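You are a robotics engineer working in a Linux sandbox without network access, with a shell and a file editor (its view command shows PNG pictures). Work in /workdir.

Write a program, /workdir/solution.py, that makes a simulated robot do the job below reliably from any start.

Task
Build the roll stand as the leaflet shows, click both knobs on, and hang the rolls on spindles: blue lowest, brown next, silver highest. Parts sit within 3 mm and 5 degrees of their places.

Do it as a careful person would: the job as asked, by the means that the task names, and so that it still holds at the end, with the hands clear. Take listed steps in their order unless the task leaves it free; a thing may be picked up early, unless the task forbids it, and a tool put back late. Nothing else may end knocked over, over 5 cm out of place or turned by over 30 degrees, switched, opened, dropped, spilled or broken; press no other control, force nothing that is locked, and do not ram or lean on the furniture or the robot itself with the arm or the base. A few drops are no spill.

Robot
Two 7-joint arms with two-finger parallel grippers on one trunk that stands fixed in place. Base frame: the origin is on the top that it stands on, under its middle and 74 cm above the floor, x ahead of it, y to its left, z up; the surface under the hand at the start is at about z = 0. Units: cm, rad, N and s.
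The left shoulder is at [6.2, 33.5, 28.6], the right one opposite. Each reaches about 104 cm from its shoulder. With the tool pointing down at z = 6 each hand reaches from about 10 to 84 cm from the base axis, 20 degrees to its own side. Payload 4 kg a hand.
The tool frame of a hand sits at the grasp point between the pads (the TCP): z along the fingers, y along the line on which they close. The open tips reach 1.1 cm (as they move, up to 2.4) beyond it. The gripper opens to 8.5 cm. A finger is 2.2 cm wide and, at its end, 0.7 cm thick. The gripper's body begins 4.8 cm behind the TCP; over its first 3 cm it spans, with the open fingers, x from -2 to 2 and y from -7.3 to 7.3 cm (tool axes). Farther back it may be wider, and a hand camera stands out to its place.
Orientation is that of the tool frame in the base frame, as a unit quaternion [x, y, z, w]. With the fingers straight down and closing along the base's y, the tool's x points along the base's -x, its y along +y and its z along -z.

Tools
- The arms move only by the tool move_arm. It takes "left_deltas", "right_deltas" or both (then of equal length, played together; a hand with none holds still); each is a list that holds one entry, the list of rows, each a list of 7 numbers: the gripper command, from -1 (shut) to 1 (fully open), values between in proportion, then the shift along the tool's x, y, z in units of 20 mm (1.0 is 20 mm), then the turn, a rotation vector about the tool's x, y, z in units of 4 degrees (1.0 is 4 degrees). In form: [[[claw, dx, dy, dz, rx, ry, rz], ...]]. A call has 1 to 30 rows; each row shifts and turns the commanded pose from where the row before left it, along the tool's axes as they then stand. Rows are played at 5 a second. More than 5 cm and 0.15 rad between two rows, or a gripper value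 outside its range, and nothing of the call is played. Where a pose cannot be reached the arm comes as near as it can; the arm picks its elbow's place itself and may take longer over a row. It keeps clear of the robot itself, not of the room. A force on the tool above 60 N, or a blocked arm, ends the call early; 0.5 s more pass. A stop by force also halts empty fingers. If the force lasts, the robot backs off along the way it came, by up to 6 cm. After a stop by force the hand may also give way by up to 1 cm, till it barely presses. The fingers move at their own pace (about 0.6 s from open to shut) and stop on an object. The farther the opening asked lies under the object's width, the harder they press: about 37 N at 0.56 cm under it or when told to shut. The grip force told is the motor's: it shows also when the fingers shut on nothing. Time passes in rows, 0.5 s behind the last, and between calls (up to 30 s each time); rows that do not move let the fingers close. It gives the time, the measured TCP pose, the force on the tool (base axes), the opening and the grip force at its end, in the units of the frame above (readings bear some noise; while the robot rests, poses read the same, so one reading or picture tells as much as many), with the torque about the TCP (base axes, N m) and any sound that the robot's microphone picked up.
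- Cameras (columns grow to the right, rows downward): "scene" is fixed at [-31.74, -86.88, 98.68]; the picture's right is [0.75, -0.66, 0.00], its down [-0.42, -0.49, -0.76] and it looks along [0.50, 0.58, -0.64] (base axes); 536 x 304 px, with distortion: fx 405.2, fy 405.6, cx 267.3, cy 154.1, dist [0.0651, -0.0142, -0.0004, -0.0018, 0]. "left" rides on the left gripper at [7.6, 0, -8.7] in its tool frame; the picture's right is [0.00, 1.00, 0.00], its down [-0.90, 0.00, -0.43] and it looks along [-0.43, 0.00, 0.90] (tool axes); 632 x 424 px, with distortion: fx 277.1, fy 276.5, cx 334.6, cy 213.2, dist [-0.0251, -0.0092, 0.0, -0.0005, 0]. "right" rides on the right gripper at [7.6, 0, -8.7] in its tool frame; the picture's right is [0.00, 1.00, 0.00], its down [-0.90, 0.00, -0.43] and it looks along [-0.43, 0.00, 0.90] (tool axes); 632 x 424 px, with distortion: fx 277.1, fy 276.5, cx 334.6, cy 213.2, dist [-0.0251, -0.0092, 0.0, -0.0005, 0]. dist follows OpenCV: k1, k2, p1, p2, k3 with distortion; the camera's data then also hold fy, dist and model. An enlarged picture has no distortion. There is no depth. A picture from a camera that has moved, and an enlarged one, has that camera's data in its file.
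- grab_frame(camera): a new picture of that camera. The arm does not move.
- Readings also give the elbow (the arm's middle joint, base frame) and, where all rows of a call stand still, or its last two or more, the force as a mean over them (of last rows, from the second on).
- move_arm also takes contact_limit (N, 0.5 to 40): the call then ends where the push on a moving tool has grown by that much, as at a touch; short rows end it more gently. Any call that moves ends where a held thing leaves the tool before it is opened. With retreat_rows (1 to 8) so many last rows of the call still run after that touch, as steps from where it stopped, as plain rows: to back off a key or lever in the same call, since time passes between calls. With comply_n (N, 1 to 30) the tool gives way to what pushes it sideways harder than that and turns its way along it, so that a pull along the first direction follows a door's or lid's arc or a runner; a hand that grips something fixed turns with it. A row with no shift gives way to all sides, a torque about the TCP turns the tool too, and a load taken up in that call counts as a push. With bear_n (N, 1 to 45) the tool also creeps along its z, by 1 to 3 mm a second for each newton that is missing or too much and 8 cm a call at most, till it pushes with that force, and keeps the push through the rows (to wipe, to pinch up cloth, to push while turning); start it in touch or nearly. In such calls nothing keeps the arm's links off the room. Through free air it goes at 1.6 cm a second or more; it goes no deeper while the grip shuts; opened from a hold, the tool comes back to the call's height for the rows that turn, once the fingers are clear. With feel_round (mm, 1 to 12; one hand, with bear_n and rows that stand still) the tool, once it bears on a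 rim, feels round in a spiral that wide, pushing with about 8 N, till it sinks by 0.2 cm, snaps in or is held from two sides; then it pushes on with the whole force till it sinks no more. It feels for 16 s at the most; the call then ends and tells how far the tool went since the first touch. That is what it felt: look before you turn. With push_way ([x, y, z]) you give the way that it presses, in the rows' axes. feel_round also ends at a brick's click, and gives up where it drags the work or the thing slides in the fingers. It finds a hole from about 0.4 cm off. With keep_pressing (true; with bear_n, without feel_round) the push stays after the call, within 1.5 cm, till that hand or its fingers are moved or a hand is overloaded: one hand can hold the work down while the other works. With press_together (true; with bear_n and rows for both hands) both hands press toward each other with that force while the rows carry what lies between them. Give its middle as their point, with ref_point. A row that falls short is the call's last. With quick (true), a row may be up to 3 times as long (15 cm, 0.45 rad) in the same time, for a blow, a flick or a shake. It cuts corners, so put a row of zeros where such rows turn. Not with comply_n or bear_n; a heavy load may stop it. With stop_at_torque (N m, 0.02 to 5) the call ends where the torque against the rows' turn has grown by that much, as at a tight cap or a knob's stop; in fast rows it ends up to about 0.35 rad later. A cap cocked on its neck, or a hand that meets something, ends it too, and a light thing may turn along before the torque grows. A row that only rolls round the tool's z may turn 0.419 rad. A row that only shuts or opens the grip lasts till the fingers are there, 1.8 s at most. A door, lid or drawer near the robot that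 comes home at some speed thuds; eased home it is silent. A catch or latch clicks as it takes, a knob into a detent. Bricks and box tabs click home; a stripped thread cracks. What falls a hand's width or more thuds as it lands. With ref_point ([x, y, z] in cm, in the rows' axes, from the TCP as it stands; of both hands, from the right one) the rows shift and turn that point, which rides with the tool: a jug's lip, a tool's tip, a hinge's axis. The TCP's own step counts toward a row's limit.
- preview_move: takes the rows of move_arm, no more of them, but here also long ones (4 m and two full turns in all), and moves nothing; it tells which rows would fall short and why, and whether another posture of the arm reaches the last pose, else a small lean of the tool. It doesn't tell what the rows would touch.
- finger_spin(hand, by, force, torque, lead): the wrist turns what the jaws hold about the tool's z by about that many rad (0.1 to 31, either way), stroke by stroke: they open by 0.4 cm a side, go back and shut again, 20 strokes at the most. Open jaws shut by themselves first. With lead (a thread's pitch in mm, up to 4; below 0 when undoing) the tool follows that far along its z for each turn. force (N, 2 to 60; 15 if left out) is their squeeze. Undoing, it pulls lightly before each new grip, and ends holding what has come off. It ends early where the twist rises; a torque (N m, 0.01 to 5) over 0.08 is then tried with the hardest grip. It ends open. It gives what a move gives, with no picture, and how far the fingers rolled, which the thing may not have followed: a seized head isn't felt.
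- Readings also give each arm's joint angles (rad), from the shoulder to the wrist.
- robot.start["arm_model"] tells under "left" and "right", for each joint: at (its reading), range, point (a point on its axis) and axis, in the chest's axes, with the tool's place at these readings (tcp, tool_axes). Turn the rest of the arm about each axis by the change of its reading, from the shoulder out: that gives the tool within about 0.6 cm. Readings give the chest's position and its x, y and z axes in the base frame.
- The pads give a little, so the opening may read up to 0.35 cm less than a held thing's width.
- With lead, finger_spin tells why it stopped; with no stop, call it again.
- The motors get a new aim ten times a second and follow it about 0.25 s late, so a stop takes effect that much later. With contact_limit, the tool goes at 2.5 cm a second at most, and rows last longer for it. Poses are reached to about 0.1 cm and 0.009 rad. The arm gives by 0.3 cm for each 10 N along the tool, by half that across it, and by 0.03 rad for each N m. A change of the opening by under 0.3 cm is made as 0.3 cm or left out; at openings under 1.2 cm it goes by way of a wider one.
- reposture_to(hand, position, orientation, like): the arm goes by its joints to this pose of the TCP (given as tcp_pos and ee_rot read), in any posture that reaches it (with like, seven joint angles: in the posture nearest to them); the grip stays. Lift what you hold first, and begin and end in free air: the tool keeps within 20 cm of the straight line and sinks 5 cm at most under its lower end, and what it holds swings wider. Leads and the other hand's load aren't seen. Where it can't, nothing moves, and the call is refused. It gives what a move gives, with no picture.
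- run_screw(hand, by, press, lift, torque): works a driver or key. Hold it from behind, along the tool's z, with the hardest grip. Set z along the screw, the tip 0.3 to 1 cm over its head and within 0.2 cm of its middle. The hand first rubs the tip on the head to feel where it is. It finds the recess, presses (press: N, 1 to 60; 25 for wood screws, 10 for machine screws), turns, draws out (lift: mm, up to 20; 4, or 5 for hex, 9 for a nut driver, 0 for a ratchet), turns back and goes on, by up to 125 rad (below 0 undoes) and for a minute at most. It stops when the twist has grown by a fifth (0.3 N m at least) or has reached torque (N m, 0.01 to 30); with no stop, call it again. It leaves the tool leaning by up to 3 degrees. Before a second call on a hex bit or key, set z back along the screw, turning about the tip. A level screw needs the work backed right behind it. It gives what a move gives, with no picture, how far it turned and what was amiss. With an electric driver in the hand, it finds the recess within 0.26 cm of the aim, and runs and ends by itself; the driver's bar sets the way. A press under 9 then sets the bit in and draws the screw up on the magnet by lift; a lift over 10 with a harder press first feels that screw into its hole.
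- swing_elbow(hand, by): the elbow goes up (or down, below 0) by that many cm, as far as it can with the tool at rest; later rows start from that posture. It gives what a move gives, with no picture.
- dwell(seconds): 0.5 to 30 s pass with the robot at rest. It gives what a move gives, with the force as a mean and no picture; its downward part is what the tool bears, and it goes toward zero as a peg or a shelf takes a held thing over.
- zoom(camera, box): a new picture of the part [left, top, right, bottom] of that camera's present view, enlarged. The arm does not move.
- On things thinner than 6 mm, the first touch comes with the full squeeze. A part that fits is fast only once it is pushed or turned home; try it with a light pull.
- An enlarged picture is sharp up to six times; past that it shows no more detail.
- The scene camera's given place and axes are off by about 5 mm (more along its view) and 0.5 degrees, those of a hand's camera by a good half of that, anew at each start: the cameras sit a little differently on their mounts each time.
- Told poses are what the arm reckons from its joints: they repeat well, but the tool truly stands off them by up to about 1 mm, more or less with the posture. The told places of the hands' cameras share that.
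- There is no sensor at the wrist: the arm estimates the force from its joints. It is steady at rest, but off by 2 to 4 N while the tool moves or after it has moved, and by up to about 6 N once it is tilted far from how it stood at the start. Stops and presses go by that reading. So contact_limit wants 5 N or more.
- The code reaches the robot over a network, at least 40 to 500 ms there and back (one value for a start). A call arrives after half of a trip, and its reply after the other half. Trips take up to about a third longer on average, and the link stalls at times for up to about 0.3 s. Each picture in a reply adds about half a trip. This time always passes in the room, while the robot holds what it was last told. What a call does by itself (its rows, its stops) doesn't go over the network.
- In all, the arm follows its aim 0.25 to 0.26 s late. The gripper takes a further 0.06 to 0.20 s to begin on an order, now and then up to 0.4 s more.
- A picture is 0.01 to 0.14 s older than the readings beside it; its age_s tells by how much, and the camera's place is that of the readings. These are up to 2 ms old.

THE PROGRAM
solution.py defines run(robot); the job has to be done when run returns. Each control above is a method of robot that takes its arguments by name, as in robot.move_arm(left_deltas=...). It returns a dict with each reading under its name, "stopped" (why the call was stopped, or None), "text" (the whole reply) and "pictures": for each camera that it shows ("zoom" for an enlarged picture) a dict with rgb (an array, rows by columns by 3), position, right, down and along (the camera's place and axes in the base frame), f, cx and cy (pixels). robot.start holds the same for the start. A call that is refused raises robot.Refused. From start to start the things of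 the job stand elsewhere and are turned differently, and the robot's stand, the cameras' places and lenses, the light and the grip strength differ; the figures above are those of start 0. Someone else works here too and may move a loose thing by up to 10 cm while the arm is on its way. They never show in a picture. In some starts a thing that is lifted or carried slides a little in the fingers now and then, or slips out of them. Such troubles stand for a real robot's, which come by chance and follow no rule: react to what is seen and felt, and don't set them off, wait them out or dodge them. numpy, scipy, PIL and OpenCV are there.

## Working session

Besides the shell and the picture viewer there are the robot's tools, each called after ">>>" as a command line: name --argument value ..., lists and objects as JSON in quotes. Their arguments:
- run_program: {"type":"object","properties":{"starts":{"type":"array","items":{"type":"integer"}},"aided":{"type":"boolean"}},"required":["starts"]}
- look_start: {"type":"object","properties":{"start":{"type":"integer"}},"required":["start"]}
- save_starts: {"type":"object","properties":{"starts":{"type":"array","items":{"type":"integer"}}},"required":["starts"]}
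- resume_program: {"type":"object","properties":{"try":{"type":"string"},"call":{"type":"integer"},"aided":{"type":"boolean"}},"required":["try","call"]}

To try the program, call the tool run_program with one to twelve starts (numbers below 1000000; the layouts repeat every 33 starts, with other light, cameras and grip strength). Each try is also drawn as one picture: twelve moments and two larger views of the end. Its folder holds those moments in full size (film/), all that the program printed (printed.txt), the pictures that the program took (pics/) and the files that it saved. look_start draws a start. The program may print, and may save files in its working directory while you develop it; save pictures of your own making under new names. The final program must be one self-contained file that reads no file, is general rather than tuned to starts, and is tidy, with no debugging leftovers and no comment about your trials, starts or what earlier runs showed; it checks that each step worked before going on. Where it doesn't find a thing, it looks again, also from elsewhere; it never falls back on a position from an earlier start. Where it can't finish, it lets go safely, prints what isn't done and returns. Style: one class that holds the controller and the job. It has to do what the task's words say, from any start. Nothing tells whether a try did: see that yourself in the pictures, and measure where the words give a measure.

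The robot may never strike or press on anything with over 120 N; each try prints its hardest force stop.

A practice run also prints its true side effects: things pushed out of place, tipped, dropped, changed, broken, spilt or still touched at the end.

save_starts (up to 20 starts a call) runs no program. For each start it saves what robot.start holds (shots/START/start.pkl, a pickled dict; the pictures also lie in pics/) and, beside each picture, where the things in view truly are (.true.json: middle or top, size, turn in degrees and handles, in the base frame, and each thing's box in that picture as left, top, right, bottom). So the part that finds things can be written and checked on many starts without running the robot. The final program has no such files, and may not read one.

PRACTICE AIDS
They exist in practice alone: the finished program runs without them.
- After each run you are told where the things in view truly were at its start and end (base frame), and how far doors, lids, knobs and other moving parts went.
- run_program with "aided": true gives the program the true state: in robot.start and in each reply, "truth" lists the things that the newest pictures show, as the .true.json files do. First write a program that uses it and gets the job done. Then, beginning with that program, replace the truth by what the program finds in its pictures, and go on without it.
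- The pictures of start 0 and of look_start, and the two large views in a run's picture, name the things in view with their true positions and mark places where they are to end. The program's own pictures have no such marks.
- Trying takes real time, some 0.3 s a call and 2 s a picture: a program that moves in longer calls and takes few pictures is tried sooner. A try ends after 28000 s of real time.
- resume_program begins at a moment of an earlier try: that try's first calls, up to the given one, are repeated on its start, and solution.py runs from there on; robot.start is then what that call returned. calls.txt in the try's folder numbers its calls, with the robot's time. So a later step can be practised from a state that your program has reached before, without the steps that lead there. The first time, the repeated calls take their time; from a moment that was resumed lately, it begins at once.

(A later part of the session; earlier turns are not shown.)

```bash
cd /workdir; ls; ls dev; wc -l dev/p*.py; cat dev/p1_shapes.py
```

```text
build.py
dev
dev_bak1
dev_bak2
dev_bak3
dev_bak4
dev_bak5
dev_bak6
mont.py
pics
runs
shots
solution.py
start0
tab.py
tab2.py
calls.py
crop.py
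ed.py
h_drop.py
h_exp1.py
h_exp2.py
h_exp3.py
h_job.py
h_panel.py
h_survey.py
kin0.py
mini.py
ortho.py
p1_shapes.py
p2_arm.py
p3_vision.py
p4_survey.py
p5_handle.py
p6_job.py
rec.py
replay.py
rs.py
t_23.py
t_ax.py
t_blind.py
t_bore.py
t_cache.py
t_cal.py
t_cmd.py
t_col.py
t_dbg.py
t_det.py
t_dim.py
t_est.py
t_fall.py
t_find.py
t_fing.py
t_fit.py
t_gamma.py
t_grab.py
t_hyp.py
t_knob.py
t_lens.py
t_mount.py
t_rad.py
t_res.py
t_room.py
t_route.py
t_show.py
t_sil.py
t_sil2.py
t_sil3.py
t_sil4.py
t_slide.py
t_slide2.py
t_survey.py
t_tumble.py
util.py
   679 dev/p1_shapes.py
   420 dev/p2_arm.py
   276 dev/p3_vision.py
   140 dev/p4_survey.py
   325 dev/p5_handle.py
   408 dev/p6_job.py
  2248 total
"""Builds the roll stand of the leaflet and hangs the three rolls on it.

Parts are found by fitting their outlines to the pictures of the hand cameras.  Grips and paths are
chosen with a model of the arms and the bench, and each step is checked before the next begins.
Lengths are in cm, angles in degrees (joints in rad), and poses are 4 x 4 matrices.
"""
import heapq
import itertools
from functools import lru_cache, partial
from types import SimpleNamespace as Record

import cv2
import numpy as np
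from scipy import fft
from scipy.spatial.transform import Rotation

HANDS = ("left", "right")
OTHER = {"left": "right", "right": "left"}
X, Y, Z = np.eye(3)
OPEN = 8.5


# ---------------------------------------------------------------- poses

def shift(x=0.0, y=0.0, z=0.0):
    pose = np.eye(4)
    pose[:3, 3] = x, y, z
    return pose


def turn(axis, degrees):
    pose = np.eye(4)
    pose[:3, :3] = cv2.Rodrigues(np.asarray(axis, float) * np.radians(degrees))[0]
    return pose


def frame(x, y, origin=(0, 0, 0)):
    """The pose with this x axis, and its y axis as near to y as can be."""
    pose = shift(*origin)
    z = unit(np.cross(x, y))
    pose[:3, :3] = np.column_stack([unit(x), np.cross(z, unit(x)), z])
    return pose


def motion(step):
    """The pose for six numbers: a shift and a rotation vector in degrees."""
    return shift(*step[:3]) @ turn(step[3:], 1.0)


def gap(a, b):
    """The six numbers that lead from pose a to pose b, in a's axes."""
    between = inverse(a) @ b
    return np.r_[between[:3, 3], Rotation.from_matrix(between[:3, :3]).as_rotvec(degrees=True)]


def inverse(pose):
    back = np.eye(4)
    back[:3, :3] = pose[:3, :3].T
    back[:3, 3] = -pose[:3, :3].T @ pose[:3, 3]
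    return back


def moved(pose, points):
    return points @ pose[:3, :3].T + pose[:3, 3]


def norm(vectors):
    return np.sqrt(np.sum(np.square(vectors), axis=-1))


def unit(vectors):
    return np.asarray(vectors, float) / np.maximum(norm(vectors), 1e-9)[..., None]


def heading(vector):
    return np.degrees(np.arctan2(vector[1], vector[0]))


def angle(a, b):
    return np.degrees(np.arccos(np.clip(unit(a) @ unit(b), -1, 1)))


def carried(pose, balls):
    """Balls are rows of x, y, z and radius."""
    return np.c_[moved(pose, balls[:, :3]), balls[:, 3]]


def apart(balls, others):
    """The least distance between two sets of balls."""
    squares = np.sum(balls[:, :3] ** 2, 1)[:, None] + np.sum(others[:, :3] ** 2, 1) - 2 * balls[:, :3] @ others[:, :3].T
    return np.min(np.sqrt(np.maximum(squares, 0)) - balls[:, 3:] - others[:, 3], initial=np.inf)


def spaced(a, b, step):
    """Evenly spaced points between a and b, the ends left out."""
    count = max(1, int(round(norm(np.subtract(b, a)) / step)))
    return np.add(a, np.outer((np.arange(count) + 0.5) / count, np.subtract(b, a)))


def levelled(pose):
    """The pose flat on the bench that has this one's place and heading."""
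    return shift(*pose[:2, 3]) @ turn(Z, heading(pose[:3, 0]))


def upright(pose):
    """Whether the x axis, which is a knob's way from bore to top, points up."""
    return pose[2, 0] > 0.8


def level_ways(a, b):
    """The two ways round from pose a to pose b along which the x axis stays level, the shorter first."""
    yaws = [heading(pose[:3, 0]) for pose in (a, b)]
    spins = [np.degrees(np.arctan2(pose[2, 1], pose[2, 2])) for pose in (a, b)]
    short = (yaws[1] - yaws[0] + 180) % 360 - 180
    for turned in (short, short - np.copysign(360, short)):
        ends = np.r_[a[:3, 3], yaws[0], spins[0]], np.r_[b[:3, 3], yaws[0] + turned, spins[1]]
        yield [shift(*at[:3]) @ turn(Z, at[3]) @ turn(X, at[4]) for at in np.linspace(*ends, int(abs(turned) / 21) + 3)]


def line(stops, step=4.0, degrees=8.0):
    """Poses along the straight lines through the stops, the first stop left out."""
    poses = []
    for a, b in zip(stops, stops[1:]):
        way = gap(a, b)
        count = max(1, int(np.ceil(norm(way[:3]) / step)), int(np.ceil(norm(way[3:]) / degrees)))
        poses += [a @ motion(way * (k + 1) / count) for k in range(count)]
    return poses


# ---------------------------------------------------------------- shapes

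GRID, CELL = 0.05, 0.5


def solid(rings, span=None, place=np.eye(4)):
    """An outline with its holes, drawn out along z over the span, or without a span spun about x."""
    rings = [np.array(ring, float) for ring in rings]
    if span is None:
        rings = [np.vstack([rings[0], rings[0][::-1] * [1, -1]])]
    low, high = rings[0].min(0), rings[0].max(0)
    corner = low - 1.0
    inside = np.zeros(np.ceil((high + 1.0 - corner) / GRID).astype(int)[::-1], np.uint8)
    cv2.fillPoly(inside, [np.round((ring - corner) / GRID * 16).astype(np.int32) for ring in rings], 1, shift=4)
    field = GRID * (cv2.distanceTransform(1 - inside, cv2.DIST_L2, 5) - cv2.distanceTransform(inside, cv2.DIST_L2, 5))
    depth = span or (low[1], high[1])
    return Record(rings=rings, span=span, place=place, back=inverse(place), corner=corner, field=field + GRID * inside,
                  low=np.r_[low, depth[0]], high=np.r_[high, depth[1]])


def depth_in(piece, points):
    """Signed distance to a solid, of points in its own axes."""
    flat = points[..., :2] if piece.span else np.stack([points[..., 0], norm(points[..., 1:])], -1)
    cell = (flat - piece.corner) / GRID
    held = np.clip(cell, 0, np.array(piece.field.shape[::-1]) - 1)
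    index = np.rint(held).astype(int)
    across = piece.field[index[..., 1], index[..., 0]]
    beyond = GRID * norm(cell - held)
    across = np.where(beyond > 0, np.maximum(np.hypot(across, beyond), 0.9 + beyond), across)
    if not piece.span:
        return across
    along = np.maximum(piece.span[0] - points[..., 2], points[..., 2] - piece.span[1])
    return np.where((across > 0) & (along > 0), np.hypot(across, along), np.maximum(across, along))


def distance(shape, points):
    return np.min([depth_in(piece, moved(piece.back, points)) for piece in shape.solids], axis=0)


def edge_points(piece, step):
    """Rows of point, direction and the normals of both faces, along the sharp edges of a solid."""
    rows = []
    if not piece.span:
        profile = piece.rings[0][:len(piece.rings[0]) // 2]
        if np.all(profile[0] == profile[-1]):
            profile = np.vstack([profile, profile[1]])
        for before, at, after in zip(profile, profile[1:], profile[2:]):
            normals = unit(np.array([at - before, after - at]))[:, ::-1] * [-1, 1]
            for a in np.linspace(0, 2 * np.pi, max(16, int(2 * np.pi * at[1] / step)), endpoint=False):
                out = np.array([0, np.cos(a), np.sin(a)])
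                rows.append([at[0] * X + at[1] * out, np.cross(X, out)] + [n[0] * X + n[1] * out for n in normals])
    for k, ring in enumerate(piece.rings if piece.span else []):
        ring = np.c_[ring, np.zeros(len(ring))]
        ways = unit(np.roll(ring, -1, 0) - ring)
        outward = np.sign(np.cross(ring, np.roll(ring, -1, 0))[:, 2].sum()) * (-1 if k else 1)
        normals = outward * np.cross(ways, Z)
        for i, (a, b) in enumerate(zip(ring, np.roll(ring, -1, 0))):
            for height, face in zip(piece.span, (-Z, Z)):
                rows += [[p + height * Z, ways[i], normals[i], face] for p in spaced(a, b, step)]
            if angle(ways[i - 1], ways[i]) > 24:
                rows += [[p, Z, normals[i - 1], normals[i]]
                         for p in spaced(a + piece.span[0] * Z, a + piece.span[1] * Z, step)]
    rows = np.array(rows) @ piece.place[:3, :3].T
    rows[:, 0] += piece.place[:3, 3]
    return rows


def limb_points(piece, eye, step):
    """Rows like those of edge_points, along the outline that a spun solid shows to the eye."""
    eye, profile = moved(piece.back, eye), piece.rings[0][:len(piece.rings[0]) // 2]
    rows = [np.zeros((0, 4, 3))]
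    for a, b in zip(profile, profile[1:]):
        ahead, up = unit(b - a)
        if ahead > 0.5 and a[1] > 0:
            x, radius = spaced(a, b, step).T
            reach = np.clip((radius + up * (eye[0] - x) / ahead) / max(norm(eye[1:]), 1e-6), -1, 1)
            for side in (-1, 1):
                round_by = np.arctan2(eye[2], eye[1]) + side * np.arccos(reach)
                out = np.c_[0 * x, np.cos(round_by), np.sin(round_by)]
                points, normals = np.outer(x, X) + radius[:, None] * out, ahead * out - up * X
                lean = 0.3 * unit(eye - points)
                rows.append(np.stack([points, ahead * X + up * out, normals + lean, normals - lean], 1)[abs(reach) < 1])
    rows = np.vstack(rows) @ piece.place[:3, :3].T
    rows[:, 0] += piece.place[:3, 3]
    return rows


def skin_points(piece, step):
    """Rows of point and normal, spread over the faces of a solid."""
    rows = []
    if piece.span:
        cells = np.array(list(itertools.product(*[spaced([a], [b], step)[:, 0] for a, b in zip(piece.low, piece.high)][:2], [0.0])))
        cells = cells[depth_in(piece, cells + np.mean(piece.span) * Z) < -0.2]
        rows += [[p + height * Z, face] for height, face in zip(piece.span, (-Z, Z)) for p in cells]
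        ring = np.c_[piece.rings[0], np.full(len(piece.rings[0]), np.mean(piece.span))]
        outward = np.sign(np.cross(ring, np.roll(ring, -1, 0))[:, 2].sum())
        for a, b in zip(ring, np.roll(ring, -1, 0)):
            rows += [[p, outward * np.cross(unit(b - a), Z)] for p in spaced(a, b, step)]
    else:
        profile = piece.rings[0][:len(piece.rings[0]) // 2]
        for a, b in zip(profile, profile[1:]):
            n = unit(b - a)[::-1] * [-1, 1]
            for p, t in itertools.product(spaced(a, b, step), np.linspace(0, 2 * np.pi, 12, endpoint=False)):
                out = np.array([0, np.cos(t), np.sin(t)])
                rows.append([p[0] * X + p[1] * out, n[0] * X + n[1] * out])
    rows = np.array(rows) @ piece.place[:3, :3].T
    rows[:, 0] += piece.place[:3, 3]
    return rows


def shape(solids, colour=None, step=0.4, width=None):
    """A rigid thing; width is what the fingers span when they hold it."""
    edges = np.vstack([edge_points(piece, step) for piece in solids])
    skin = np.vstack([skin_points(piece, 2 * step) for piece in solids])
    points = np.vstack([edges[::2, 0], skin[:, 0]])
    middle = (points.min(0) + points.max(0)) / 2
    return Record(solids=solids, colour=colour, width=width, edges=edges, skin=skin, points=points, step=step,
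                  middle=middle, radius=norm(points - middle).max())


def oblong(x, y, radius=0.0, at=(0, 0)):
    """Outline with half sizes x and y, and rounded corners."""
    ring = []
    for k, signs in enumerate([(1, 1), (-1, 1), (-1, -1), (1, -1)]):
        for a in np.radians(90 * k + (np.linspace(0, 90, 5) if radius else np.zeros(1))):
            ring.append(np.multiply(signs, [x - radius, y - radius]) + radius * np.array([np.cos(a), np.sin(a)]) + at)
    return ring


def circle(radius, at):
    return [np.add(at, [radius * np.cos(a), radius * np.sin(a)]) for a in np.radians(np.arange(0, 360, 20))]


def mirrored(half):
    return [(-x, y) for x, y in half[::-1]] + list(half)


def notch(x, floor, half, rise, flare):
    """A panel's notch, from its higher side to its lower one."""
    top, (wider, lower) = floor + rise, flare
    side = [(half + wider, top), (half, top - lower), (half, floor)]
    return [(x + a, y) for a, y in side] + [(x - a, y) for a, y in side[::-1]]


def roll_shape(radius, width, colour):
    profile = [(-ROLL_END, CORE), (-ROLL_END, radius), (ROLL_END, radius), (ROLL_END, CORE), (-ROLL_END, CORE)]
    return shape([solid([profile])], colour, width=width)


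def tray_shape(cradles, height, reach):
    posts = [solid([oblong(reach, 0.5, at=(x, y))], (1, height)) for x in cradles for y in (-7.7, 7.7)]
    return shape([solid([oblong(15, 15)], (0, 1))] + posts, "grey", step=1.0)


# The stand's axes: x along the spindles, y from the low front to the high back, z up from the bench.
SLOT_X, BASE_TOP = 11.3, 2.0
RAIL_Y, RAIL_FLOOR, RAIL_NOTCH = -9.2, 2.3, 1.2
STUD_Y, POST_TOP, STUD_TOP = 9.3, 12.6, 14.7
SEATS = {"silver": (5.5, 7.8), "brown": (0.0, 5.8), "blue": (-5.5, 3.8)}
CORE, SPINDLE_RADIUS, NECK_RADIUS, SPINDLE_END, ROLL_END = 1.3, 0.8, 0.4, 14.5, 9.97
SAG = CORE - SPINDLE_RADIUS
KNOB_HEIGHT = KNOB_WIDTH = 2.1
KNOB_LEVELS = KNOB_HEIGHT / 2 + np.array([0, 1, BASE_TOP, BASE_TOP + POST_TOP + 1])

PANEL_OUTLINE = ([(-10.5, 0), (-6, 0), (-6, -0.8), (-5.8, -1), (5.8, -1), (6, -0.8), (6, 0), (10.5, 0),
                  (10.5, POST_TOP), (8.3, POST_TOP), (8.3, 9.8)]
                 + notch(*SEATS["silver"], 0.55, 2.0, (0.35, 0.7)) + [(3.7, 9.8), (1.8, 7.8)]
                 + notch(*SEATS["brown"], 0.55, 2.0, (0.35, 0.7)) + [(-1.8, 7.8), (-3.7, 5.8)]
                 + notch(*SEATS["blue"], 0.55, 2.0, (0.35, 0.7)) + [(-7.3, 5.8), (-8.0, 3.5)]
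                 + notch(RAIL_Y, RAIL_FLOOR, 0.59, 1.2, (0.12, 0.3)) + [(-10.5, 3.5)])
STUD = solid([[(0, 0), (0, 0.4), (2.0, 0.4), (2.1, 0.3), (2.1, 0)]], place=frame(Y, -X, (STUD_Y, POST_TOP, 0)))
SLOTS = [oblong(0.65, 6.05, at=(x, 0)) for x in (-SLOT_X, SLOT_X)]
SHAPES = {
    "base": shape([solid([oblong(13.5, 11, 1.0)] + SLOTS, (0, BASE_TOP))] + [solid([slot], (0, 0.9)) for slot in SLOTS],
                  "wood", step=0.5),
    "panel": shape([solid([PANEL_OUTLINE], (-0.6, 0.6)), STUD], "wood", step=0.3, width=1.2),
    "rail": shape([solid([mirrored([(10.5, -1.5), (10.65, -1.2), (10.65, -0.3), (11.95, -0.3), (11.95, -1.2),
                                    (12.1, -1.5), (13.3, -1.5), (13.3, 1.5)])], (-0.5, 0.5))], "dark", step=0.3, width=1.0),
    "tie": shape([solid([oblong(13.3, 1.4, 0.55)] + [circle(0.5, (x, 0)) for x in (-SLOT_X, SLOT_X)],
                        (-0.5, 0.5))], "dark", step=0.3, width=2.8),
    "knob": shape([solid([[(-1.05, 0.6), (-1.05, 0.92), (0.6, 1.04), (1.05, 0.68), (1.05, 0), (0.35, 0), (0.35, 0.45),
                           (-0.9, 0.45), (-1.05, 0.6)]])], "red", step=0.15, width=KNOB_WIDTH),
    "spindle": shape([solid([mirrored([(10.1, 0.8), (10.45, NECK_RADIUS), (12.15, NECK_RADIUS), (12.5, 0.8), (14.25, 0.8),
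< truncated lines 396-495 >
...DS = [(90, 0.35, 0.6, 4.0, 2.0), (90, 0.35, 0.6, 4.5, 1.0), (90, 0.35, 0.25, 5.0, 0.8), (75, 0.3, 0.5, 4.2, 1.4),
                 (60, 0.2, 0.25, 4.6, 1.4), (45, 0, 0, 5.0, 1.4), (135, 0, 0, 5.0, 1.4), (150, 0.2, -0.15, 5.3, 1.4)]

# Holds at a spindle's end: where the tips are, how far the hand leans outward, and the cost.
SPINDLE_HOLDS = [(-13.75, -0.9, 25, 0.0), (-13.65, -0.9, 15, 0.8), (-13.55, -0.22, 25, 1.2), (-13.45, -0.9, 0, 3.0), (-13.45, -0.5, 0, 3.5)]


def new_hold(cost, pose, width, clearance, proper=True):
    """The tool's pose in the part's axes, what the fingers span there, and how far they open to get there or away."""
    return Record(cost=cost, pose=pose, width=width, opening=width + clearance, proper=proper)


def pinches(kind, tips, way, across, pitches, clearance, cost=0.0, width=None):
    """Holds with the finger tips at a point of the part; with a width of their own they are only makeshifts."""
    part, found, proper = SHAPES[kind], [], width is None
    width = width or part.width
    balls = hand_balls(width)
    balls = balls[balls[:, 3] > 0.2]
    for pitch in pitches:
        pose = frame(np.cross(across, way), across, tips) @ shift(z=-0.9) @ turn(Y, pitch) @ shift(z=0.9 - tip_depth(width))
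        if np.min(distance(part, moved(pose, balls[:, :3])) - balls[:, 3]) > 0.1:
            found.append(new_hold(cost + abs(pitch - pitches[0]) / 15, pose, width, clearance, proper))
    return found


@lru_cache(maxsize=None)
def holds(kind):
    """The ways to hold a kind of part, the best first; the camera is mostly on the side of the nearer end."""
    some, many = (0, 15, -15), (0, 15, -15, 30, -30, 45, -45)
    if kind == "panel":
        found = [hold for side, cost in ((-1, 0.0), (1, 0.3)) for depth, more in ((5.8, 0.0), (6.5, 0.5))
                 for hold in pinches(kind, (2.4, depth, 0), -Y, side * Z, many[:5], 1.8, cost + more)]
    elif kind == "rail":
        found = pinches(kind, (4.5, -0.1, 0), -Y, Z, many, 2.0) + pinches(kind, (4.5, 0.3, 0), -Y, Z, many, 2.0, 0.5)
    elif kind == "tie":
        found = pinches(kind, (4.5, 0, -0.8), -Z, -Y, many, 1.6) + pinches(kind, (4.5, 0, -0.25), -Z, -Y, many, 1.6, 0.8)
    elif kind == "knob":
        found = [hold for tips, cost in ((-0.6, 0.0), (-0.25, 0.7))
                 for hold in pinches(kind, (tips, 0, 0), -X, Y, many, 2.0, cost)]
        for side, (degrees, x, z, cost, clearance) in itertools.product((1, -1), TURNING_HOLDS):
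            pose = shift(x, 0, side * z) @ turn(Y, side * degrees - 90) @ shift(z=-tip_depth(KNOB_WIDTH))
            found.append(new_hold(cost, pose, KNOB_WIDTH, clearance))
    elif kind == "spindle":
        found = [hold for x, tips, pitch, cost in SPINDLE_HOLDS for hold in pinches(kind, (x, 0, tips), -Z, -Y, [pitch], 1.8, cost)]
    else:
        found = [hold for tips, cost in ((-1.4, 0.0), (-0.9, 0.7), (-0.5, 1.8)) for hold in pinches(kind, (0, 0, tips), -Z, -Y, some, 1.6, cost)]
        found += [hold for x in (0, 1.2, -1.2, 2.3, -2.3, 3.5, -3.5)
                  for hold in pinches(kind, (x, 0, -0.8), -Z, -Y, some, 1.0, 1.8 + 1.4 * abs(x))]
    return sorted(found, key=lambda hold: hold.cost)


@lru_cache(maxsize=None)
def makeshifts(kind):
    """All ways to take a part that has fallen, also those from which the other hand has to take it over."""
    if kind == "knob":
        return []
    if kind == "panel":
        grips = [((x, y, 0.3 * face), face * Z, across, width, cost) for face in (1, -1)
                 for x, y, across, width, cost in ((-5.3, 2.4, Y, 6.8, 0.0), (9.4, 11.2, X, 2.2, 2.0))]
        grips += [((x, y, 0), way, Z, 1.2, 1.0) for x, y, way in ((-8, 1.7, X), (8, 3, -X), (0, 1.5, Y), (-7, 2.5, -Y))]
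    elif kind in ("rail", "tie"):
        grips = [((x, 0, 0.25 * face), face * Z, Y, {"rail": 3.0, "tie": 2.8}[kind], abs(x - 4) / 4) for face in (1, -1) for x in (4, 0, 8.5)]
        grips += [((x, 0.2 * edge, 0), edge * Y, Z, 1.0, abs(x - 4) / 4) for edge in (1, -1) for x in (4, 0, 8)]
    else:
        grips = [((x, 0, -0.5), -Z, Y, SHAPES[kind].width, x / 4) for x in (0, 4, 7.5)]
    found = [hold for (tips, way, across, width, cost), side, (clearance, more) in itertools.product(grips, (1, -1), ((1.6, 4), (0.7, 7)))
             for hold in pinches(kind, tips, way, side * across, (0, 25, -25), clearance, cost + more, width)]
    return sorted(found + holds(kind), key=lambda hold: hold.cost)


def easiest(choices):
    return min(choices, key=lambda choice: choice[0], default=(np.inf, None, None))


def twins(kind, pose):
    """All poses in which the part looks as it does in this one."""
    if kind == "panel":
        return [pose]
    if kind in ("rail", "tie"):
        flips = [np.eye(4), turn(Y, 180)] + [turn(X, 180), turn(Z, 180)] * (kind == "tie")
        return [pose @ flip for flip in flips]
    if abs(pose[2, 0]) < 0.8:
        pose = frame(pose[:3, 0], np.cross(Z, pose[:3, 0]), pose[:3, 3])
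    if kind == "knob":
        return [pose @ turn(X, spin) for spin in range(0, 360, 30 if abs(pose[2, 0]) > 0.8 else 15)]
    spins = [0] + [side * spin for spin in (8, 14, 20, 27, 35, 45, 54, 62, 70) for side in (1, -1)]
    return [pose @ turn(Z, flip) @ turn(X, spin) for flip in (0, 180) for spin in spins]


# ---------------------------------------------------------------- pictures

# Mean and spread of log(red / green), log(blue / green) and log(green), against the bench's colour.
COLOURS = {"wood": ((0.12, -0.39, -0.35), (0.07, 0.12, 0.55)), "dark": ((0.21, -0.02, -0.95), (0.08, 0.10, 0.50)),
           "red": ((0.85, 0.10, -1.20), (0.30, 0.20, 0.70)), "white": ((-0.03, 0.08, 0.20), (0.06, 0.07, 0.33)),
           "blue": ((-0.55, 0.50, -0.50), (0.20, 0.18, 0.60)), "brown": ((0.28, -0.41, -0.65), (0.07, 0.13, 0.50)),
           "silver": ((-0.01, 0.04, -0.30), (0.09, 0.14, 0.90)), "grey": ((-0.06, 0.14, -0.45), (0.06, 0.07, 0.35))}


def likeness(tints, colour):
    """From 0 to 1, how much these tints look like the colour."""
    mean, spread = COLOURS[colour]
    return 1 / (1 + (np.sum(np.square((tints - np.float32(mean)) / np.float32(spread)), -1) / 4) ** 2)


def project(view, points):
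    """Pixels and depths of points in a view."""
    seen = moved(inverse(view.pose), points)
    depth = seen[..., 2]
    flat = seen[..., :2] / np.maximum(depth, 0.3)[..., None]
    k1, k2, p1, p2, k3 = view.dist
    square = np.minimum(np.sum(flat ** 2, -1, keepdims=True), 2.4)
    flat = flat * (1 + square * (k1 + square * (k2 + square * k3)) + 2 * (np.clip(flat, -2, 2) @ [p2, p1])[..., None]) + square * [p2, p1]
    return flat * view.focal + view.centre, depth


def sample(image, pixels):
    if not len(pixels):
        return np.zeros(pixels.shape[:-1] + image.shape[2:])
    maps = np.float32(pixels).reshape(len(pixels), -1, 2)
    found = cv2.remap(image, maps, None, cv2.INTER_LINEAR, borderMode=cv2.BORDER_REPLICATE)
    return found.reshape(pixels.shape[:-1] + image.shape[2:])


def in_sight(view, pixels, depths):
    """Which points lie in the picture and not behind the robot."""
    inside = np.all((pixels > 5) & (pixels < np.array(view.image.shape[1::-1]) - 6), -1) & (depths > 3)
    return inside & (depths < sample(view.screen, pixels / 4))


def hull(view, points):
    """A mask of what these points span in the view."""
    mask, (pixels, depths) = np.zeros(view.image.shape[:2], np.float32), project(view, points)
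    if np.sum(depths > 1) > 2:
        cv2.fillConvexPoly(mask, cv2.convexHull(np.int32(pixels[depths > 1])), 1.0)
    return mask


def hidden(points, eye, part, margin):
    """Which points this part hides from the eye."""
    back = inverse(part.pose)
    points, shape = moved(back, points), part.shape
    rays = unit(moved(back, eye) - points)
    nearest = np.sum((shape.middle - points) * rays, 1)
    half = np.sqrt(np.maximum((shape.radius + 0.5) ** 2 - norm(shape.middle - points) ** 2 + nearest ** 2, 0))
    gone, end = np.maximum(nearest - half, 0.2), np.minimum(nearest + half, norm(moved(back, eye) - points))
    found, going = np.zeros(len(points), bool), np.flatnonzero(end > gone)
    while len(going):
        clear = distance(shape, points[going] + gone[going, None] * rays[going])
        found[going] = clear < margin
        gone[going] += np.maximum(clear - margin, 0.3)
        going = going[~found[going] & (gone[going] < end[going])]
    return found


def outline(part, view, others):
    """The part's edges in sight: points, pixels, outward directions, pixels per cm of shift, and which are its rim."""
    eye = view.pose[:3, 3]
    own_eye = moved(inverse(part.pose), eye)
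    rows = np.vstack([part.shape.edges] + [limb_points(piece, own_eye, part.shape.step)
                                           for piece in part.shape.solids if not piece.span])
    rays = unit(own_eye - rows[:, 0])
    facing = np.sum(rows[:, 2:] * rays[:, None], -1)
    keep = (facing.max(1) > 0.1) & (norm(np.cross(rays, rows[:, 1])) > 0.3)
    rows, rim = rows[keep] @ part.pose[:3, :3].T, facing[keep].min(1) < 0.03
    points = rows[:, 0] + part.pose[:3, 3]
    keep = in_sight(view, *project(view, points)) if len(points) else np.zeros(0, bool)
    for other in [part] + [thing for thing in others if thing is not part]:
        keep[keep] = ~hidden(points[keep], eye, other, -0.06 if other is part else 0.03)
    rows, rim, points = rows[keep], rim[keep], points[keep]
    pixels = project(view, points)[0]
    slopes = (project(view, points[:, None] + 0.01 * np.eye(3))[0] - pixels[:, None]) / 0.01
    across = unit(np.einsum("nij,ni->nj", slopes, rows[:, 1]))[:, ::-1] * [1, -1]
    across *= np.where(np.einsum("nij,ni,nj->n", slopes, rows[:, 2] + rows[:, 3], across) < 0, -1, 1)[:, None]
    return Record(points=points, pixels=pixels, across=across, rim=rim, gain=np.einsum("nij,nj->ni", slopes, across))


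def steps_across(view, edges, colour, reach):
    """The likeliest colour steps across each edge, within reach pixels: their offsets and weights."""
    offsets = np.arange(-reach - 3, reach + 3.1, 0.5)
    lines = edges.pixels[:, None] + offsets[:, None] * edges.across[:, None]
    along = edges.across[:, None, ::-1] * [1.2, -1.2]
    before, on, after = [sample(view.image, lines + k * along) for k in (-1, 0, 1)]
    strip = (before + on + after) / 3
    level = (strip[:, :-8] + strip[:, 8:]) / 2

    def size(change):
        plain = np.sum(change * unit(level), -1)
        return np.sqrt(np.maximum(5 * np.sum(change ** 2, -1) - 4 * plain ** 2, 0))

    rise = size(strip[:, 6:-2] - strip[:, 2:-6])
    slant = size((after - before)[:, 4:-4]) / 1.2
    low, top, high = rise[:, :-2], rise[:, 1:-1], rise[:, 2:]
    places = offsets[5:-5] + 0.25 * (high - low) / np.maximum(2 * top - low - high, 1e-6) * ((top >= low) & (top > high))
    weights = ((top >= low) & (top > high)) * top ** 2 / (top ** 2 + (0.06 * norm(level[:, 1:-1]) + 4) ** 2 + 2 * slant[:, 1:-1] ** 2)
    like = likeness(sample(view.tints, lines), colour)
    inner, outer = like[:, 1:-9], like[:, 9:-1]
    weights *= np.where(edges.rim[:, None], (0.2 + 0.8 * inner) * (1 - 0.4 * outer), 0.2 + 0.6 * np.maximum(inner, outer))
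    best = np.argsort(-weights, 1)[:, :3 + int(reach / 6)]
    return np.take_along_axis(places, best, 1), np.take_along_axis(weights, best, 1)


def edge_field(image, strong):
    """Cosine and sine of twice the direction across each edge, faded out where the step is less than strong."""
    down, right = np.gradient(image, axis=(0, 1))
    return np.array([np.sum(right ** 2 - down ** 2, -1), 2 * np.sum(right * down, -1)]) / (np.sum(right ** 2 + down ** 2, -1) + strong ** 2)


@lru_cache(maxsize=None)
def sketch(kind):
    """A part's outline in a few points round its middle, the way it runs at each, and to which of four sides each belongs."""
    part = SHAPES[kind]
    ring = np.array(PANEL_OUTLINE if kind == "panel" else oblong(*part.solids[0].high[:2])) - part.middle[:2]
    points, ways = np.transpose([(point, unit(b - a)) for a, b in zip(ring, np.roll(ring, -1, 0)) if norm(b - a) > 1.5
                                 for point in spaced(a, b, 2.5)], (1, 0, 2))
    return points, ways, np.eye(4)[np.rint(np.arctan2(*ways.T) * 2 / np.pi).astype(int) % 4]


def sketch_match(kind, middles, turns, views, fields):
    """For many poses at once, how well the part's sketch lies on the views' edge fields; a long part shows its flank to any eye."""
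    (points, ways, sides), axes = sketch(kind), turns.as_matrix().transpose(0, 2, 1)[:, :2]
    hits, counts = 0.0, 0.0
    for view, field in zip(views, fields):
        if kind != "panel":
            axes[:, 1] = unit(np.cross(middles - view.pose[:3, 3], axes[:, 0]))
        pixels, depths = project(view, middles[:, None] + points @ axes)
        right, down = unit(project(view, middles[:, None] + (points + 0.2 * ways) @ axes)[0] - pixels).transpose(2, 0, 1)
        seen = in_sight(view, pixels, depths)
        along = np.sum(sample(field, pixels) * np.dstack([down ** 2 - right ** 2, -2 * right * down]), -1)
        hits += np.sqrt((np.clip(along, 0, 1) * seen) @ sides).sum(1)
        counts += np.sqrt(seen @ sides).sum(1)
    return hits / (counts + np.sqrt(sides.sum(0)).sum())


def unlike(middles, turns, order, least, size, count):
    """The first so many of the poses in this order that differ from all earlier ones by at least that much, at the middle or the ends."""
    order, kept = order[:20 * count + 2000], []
    middles, ways = middles[order], turns[order].apply(X)
    left = np.ones(len(order), bool)
    while len(kept) < count and left.any():
        k = np.argmax(left)
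        kept.append(order[k])
        left &= norm(middles - middles[k]) + size * norm(np.cross(ways, ways[k])) > least
    return np.array(kept)


def leverage(edges, pose):
    """How each edge moves in the picture with the six numbers of a motion about this pose."""
    return np.c_[edges.gain @ pose[:3, :3], np.radians(np.cross(edges.points - pose[:3, 3], edges.gain)) @ pose[:3, :3]]


def align(slopes, places, weights, scales, firsts, expected, spread, blurs):
    """From each first guess, the motion that lays the edges on colour steps; gives the best one."""
    tries, noise = firsts, np.hypot(0.5, 0.025 * scales)
    for blur in blurs:
        width = np.hypot(noise + 0.3, blur * scales)
        off = places - (tries @ slopes.T)[..., None]
        votes = weights * np.exp(-0.5 * (off / width[:, None]) ** 2)
        total = votes.sum(-1) + 0.2
        trust = 0.25 / (total * (noise ** 2 + 0.1 * (blur * scales) ** 2))
        normal = (slopes.T * (trust * votes.sum(-1))[:, None]) @ slopes + np.diag(1 / spread ** 2)
        pull = (trust * np.sum(votes * off, -1)) @ slopes + (expected - tries) / spread ** 2
        tries = tries + np.linalg.solve(normal, pull[..., None])[..., 0]
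    merit = 0.25 * np.log(total).sum(1) - 0.5 * np.sum(((tries - expected) / spread) ** 2, 1)
    return tries[np.argmax(merit)]


class Trouble(Exception):
    """A step did not work out."""
```

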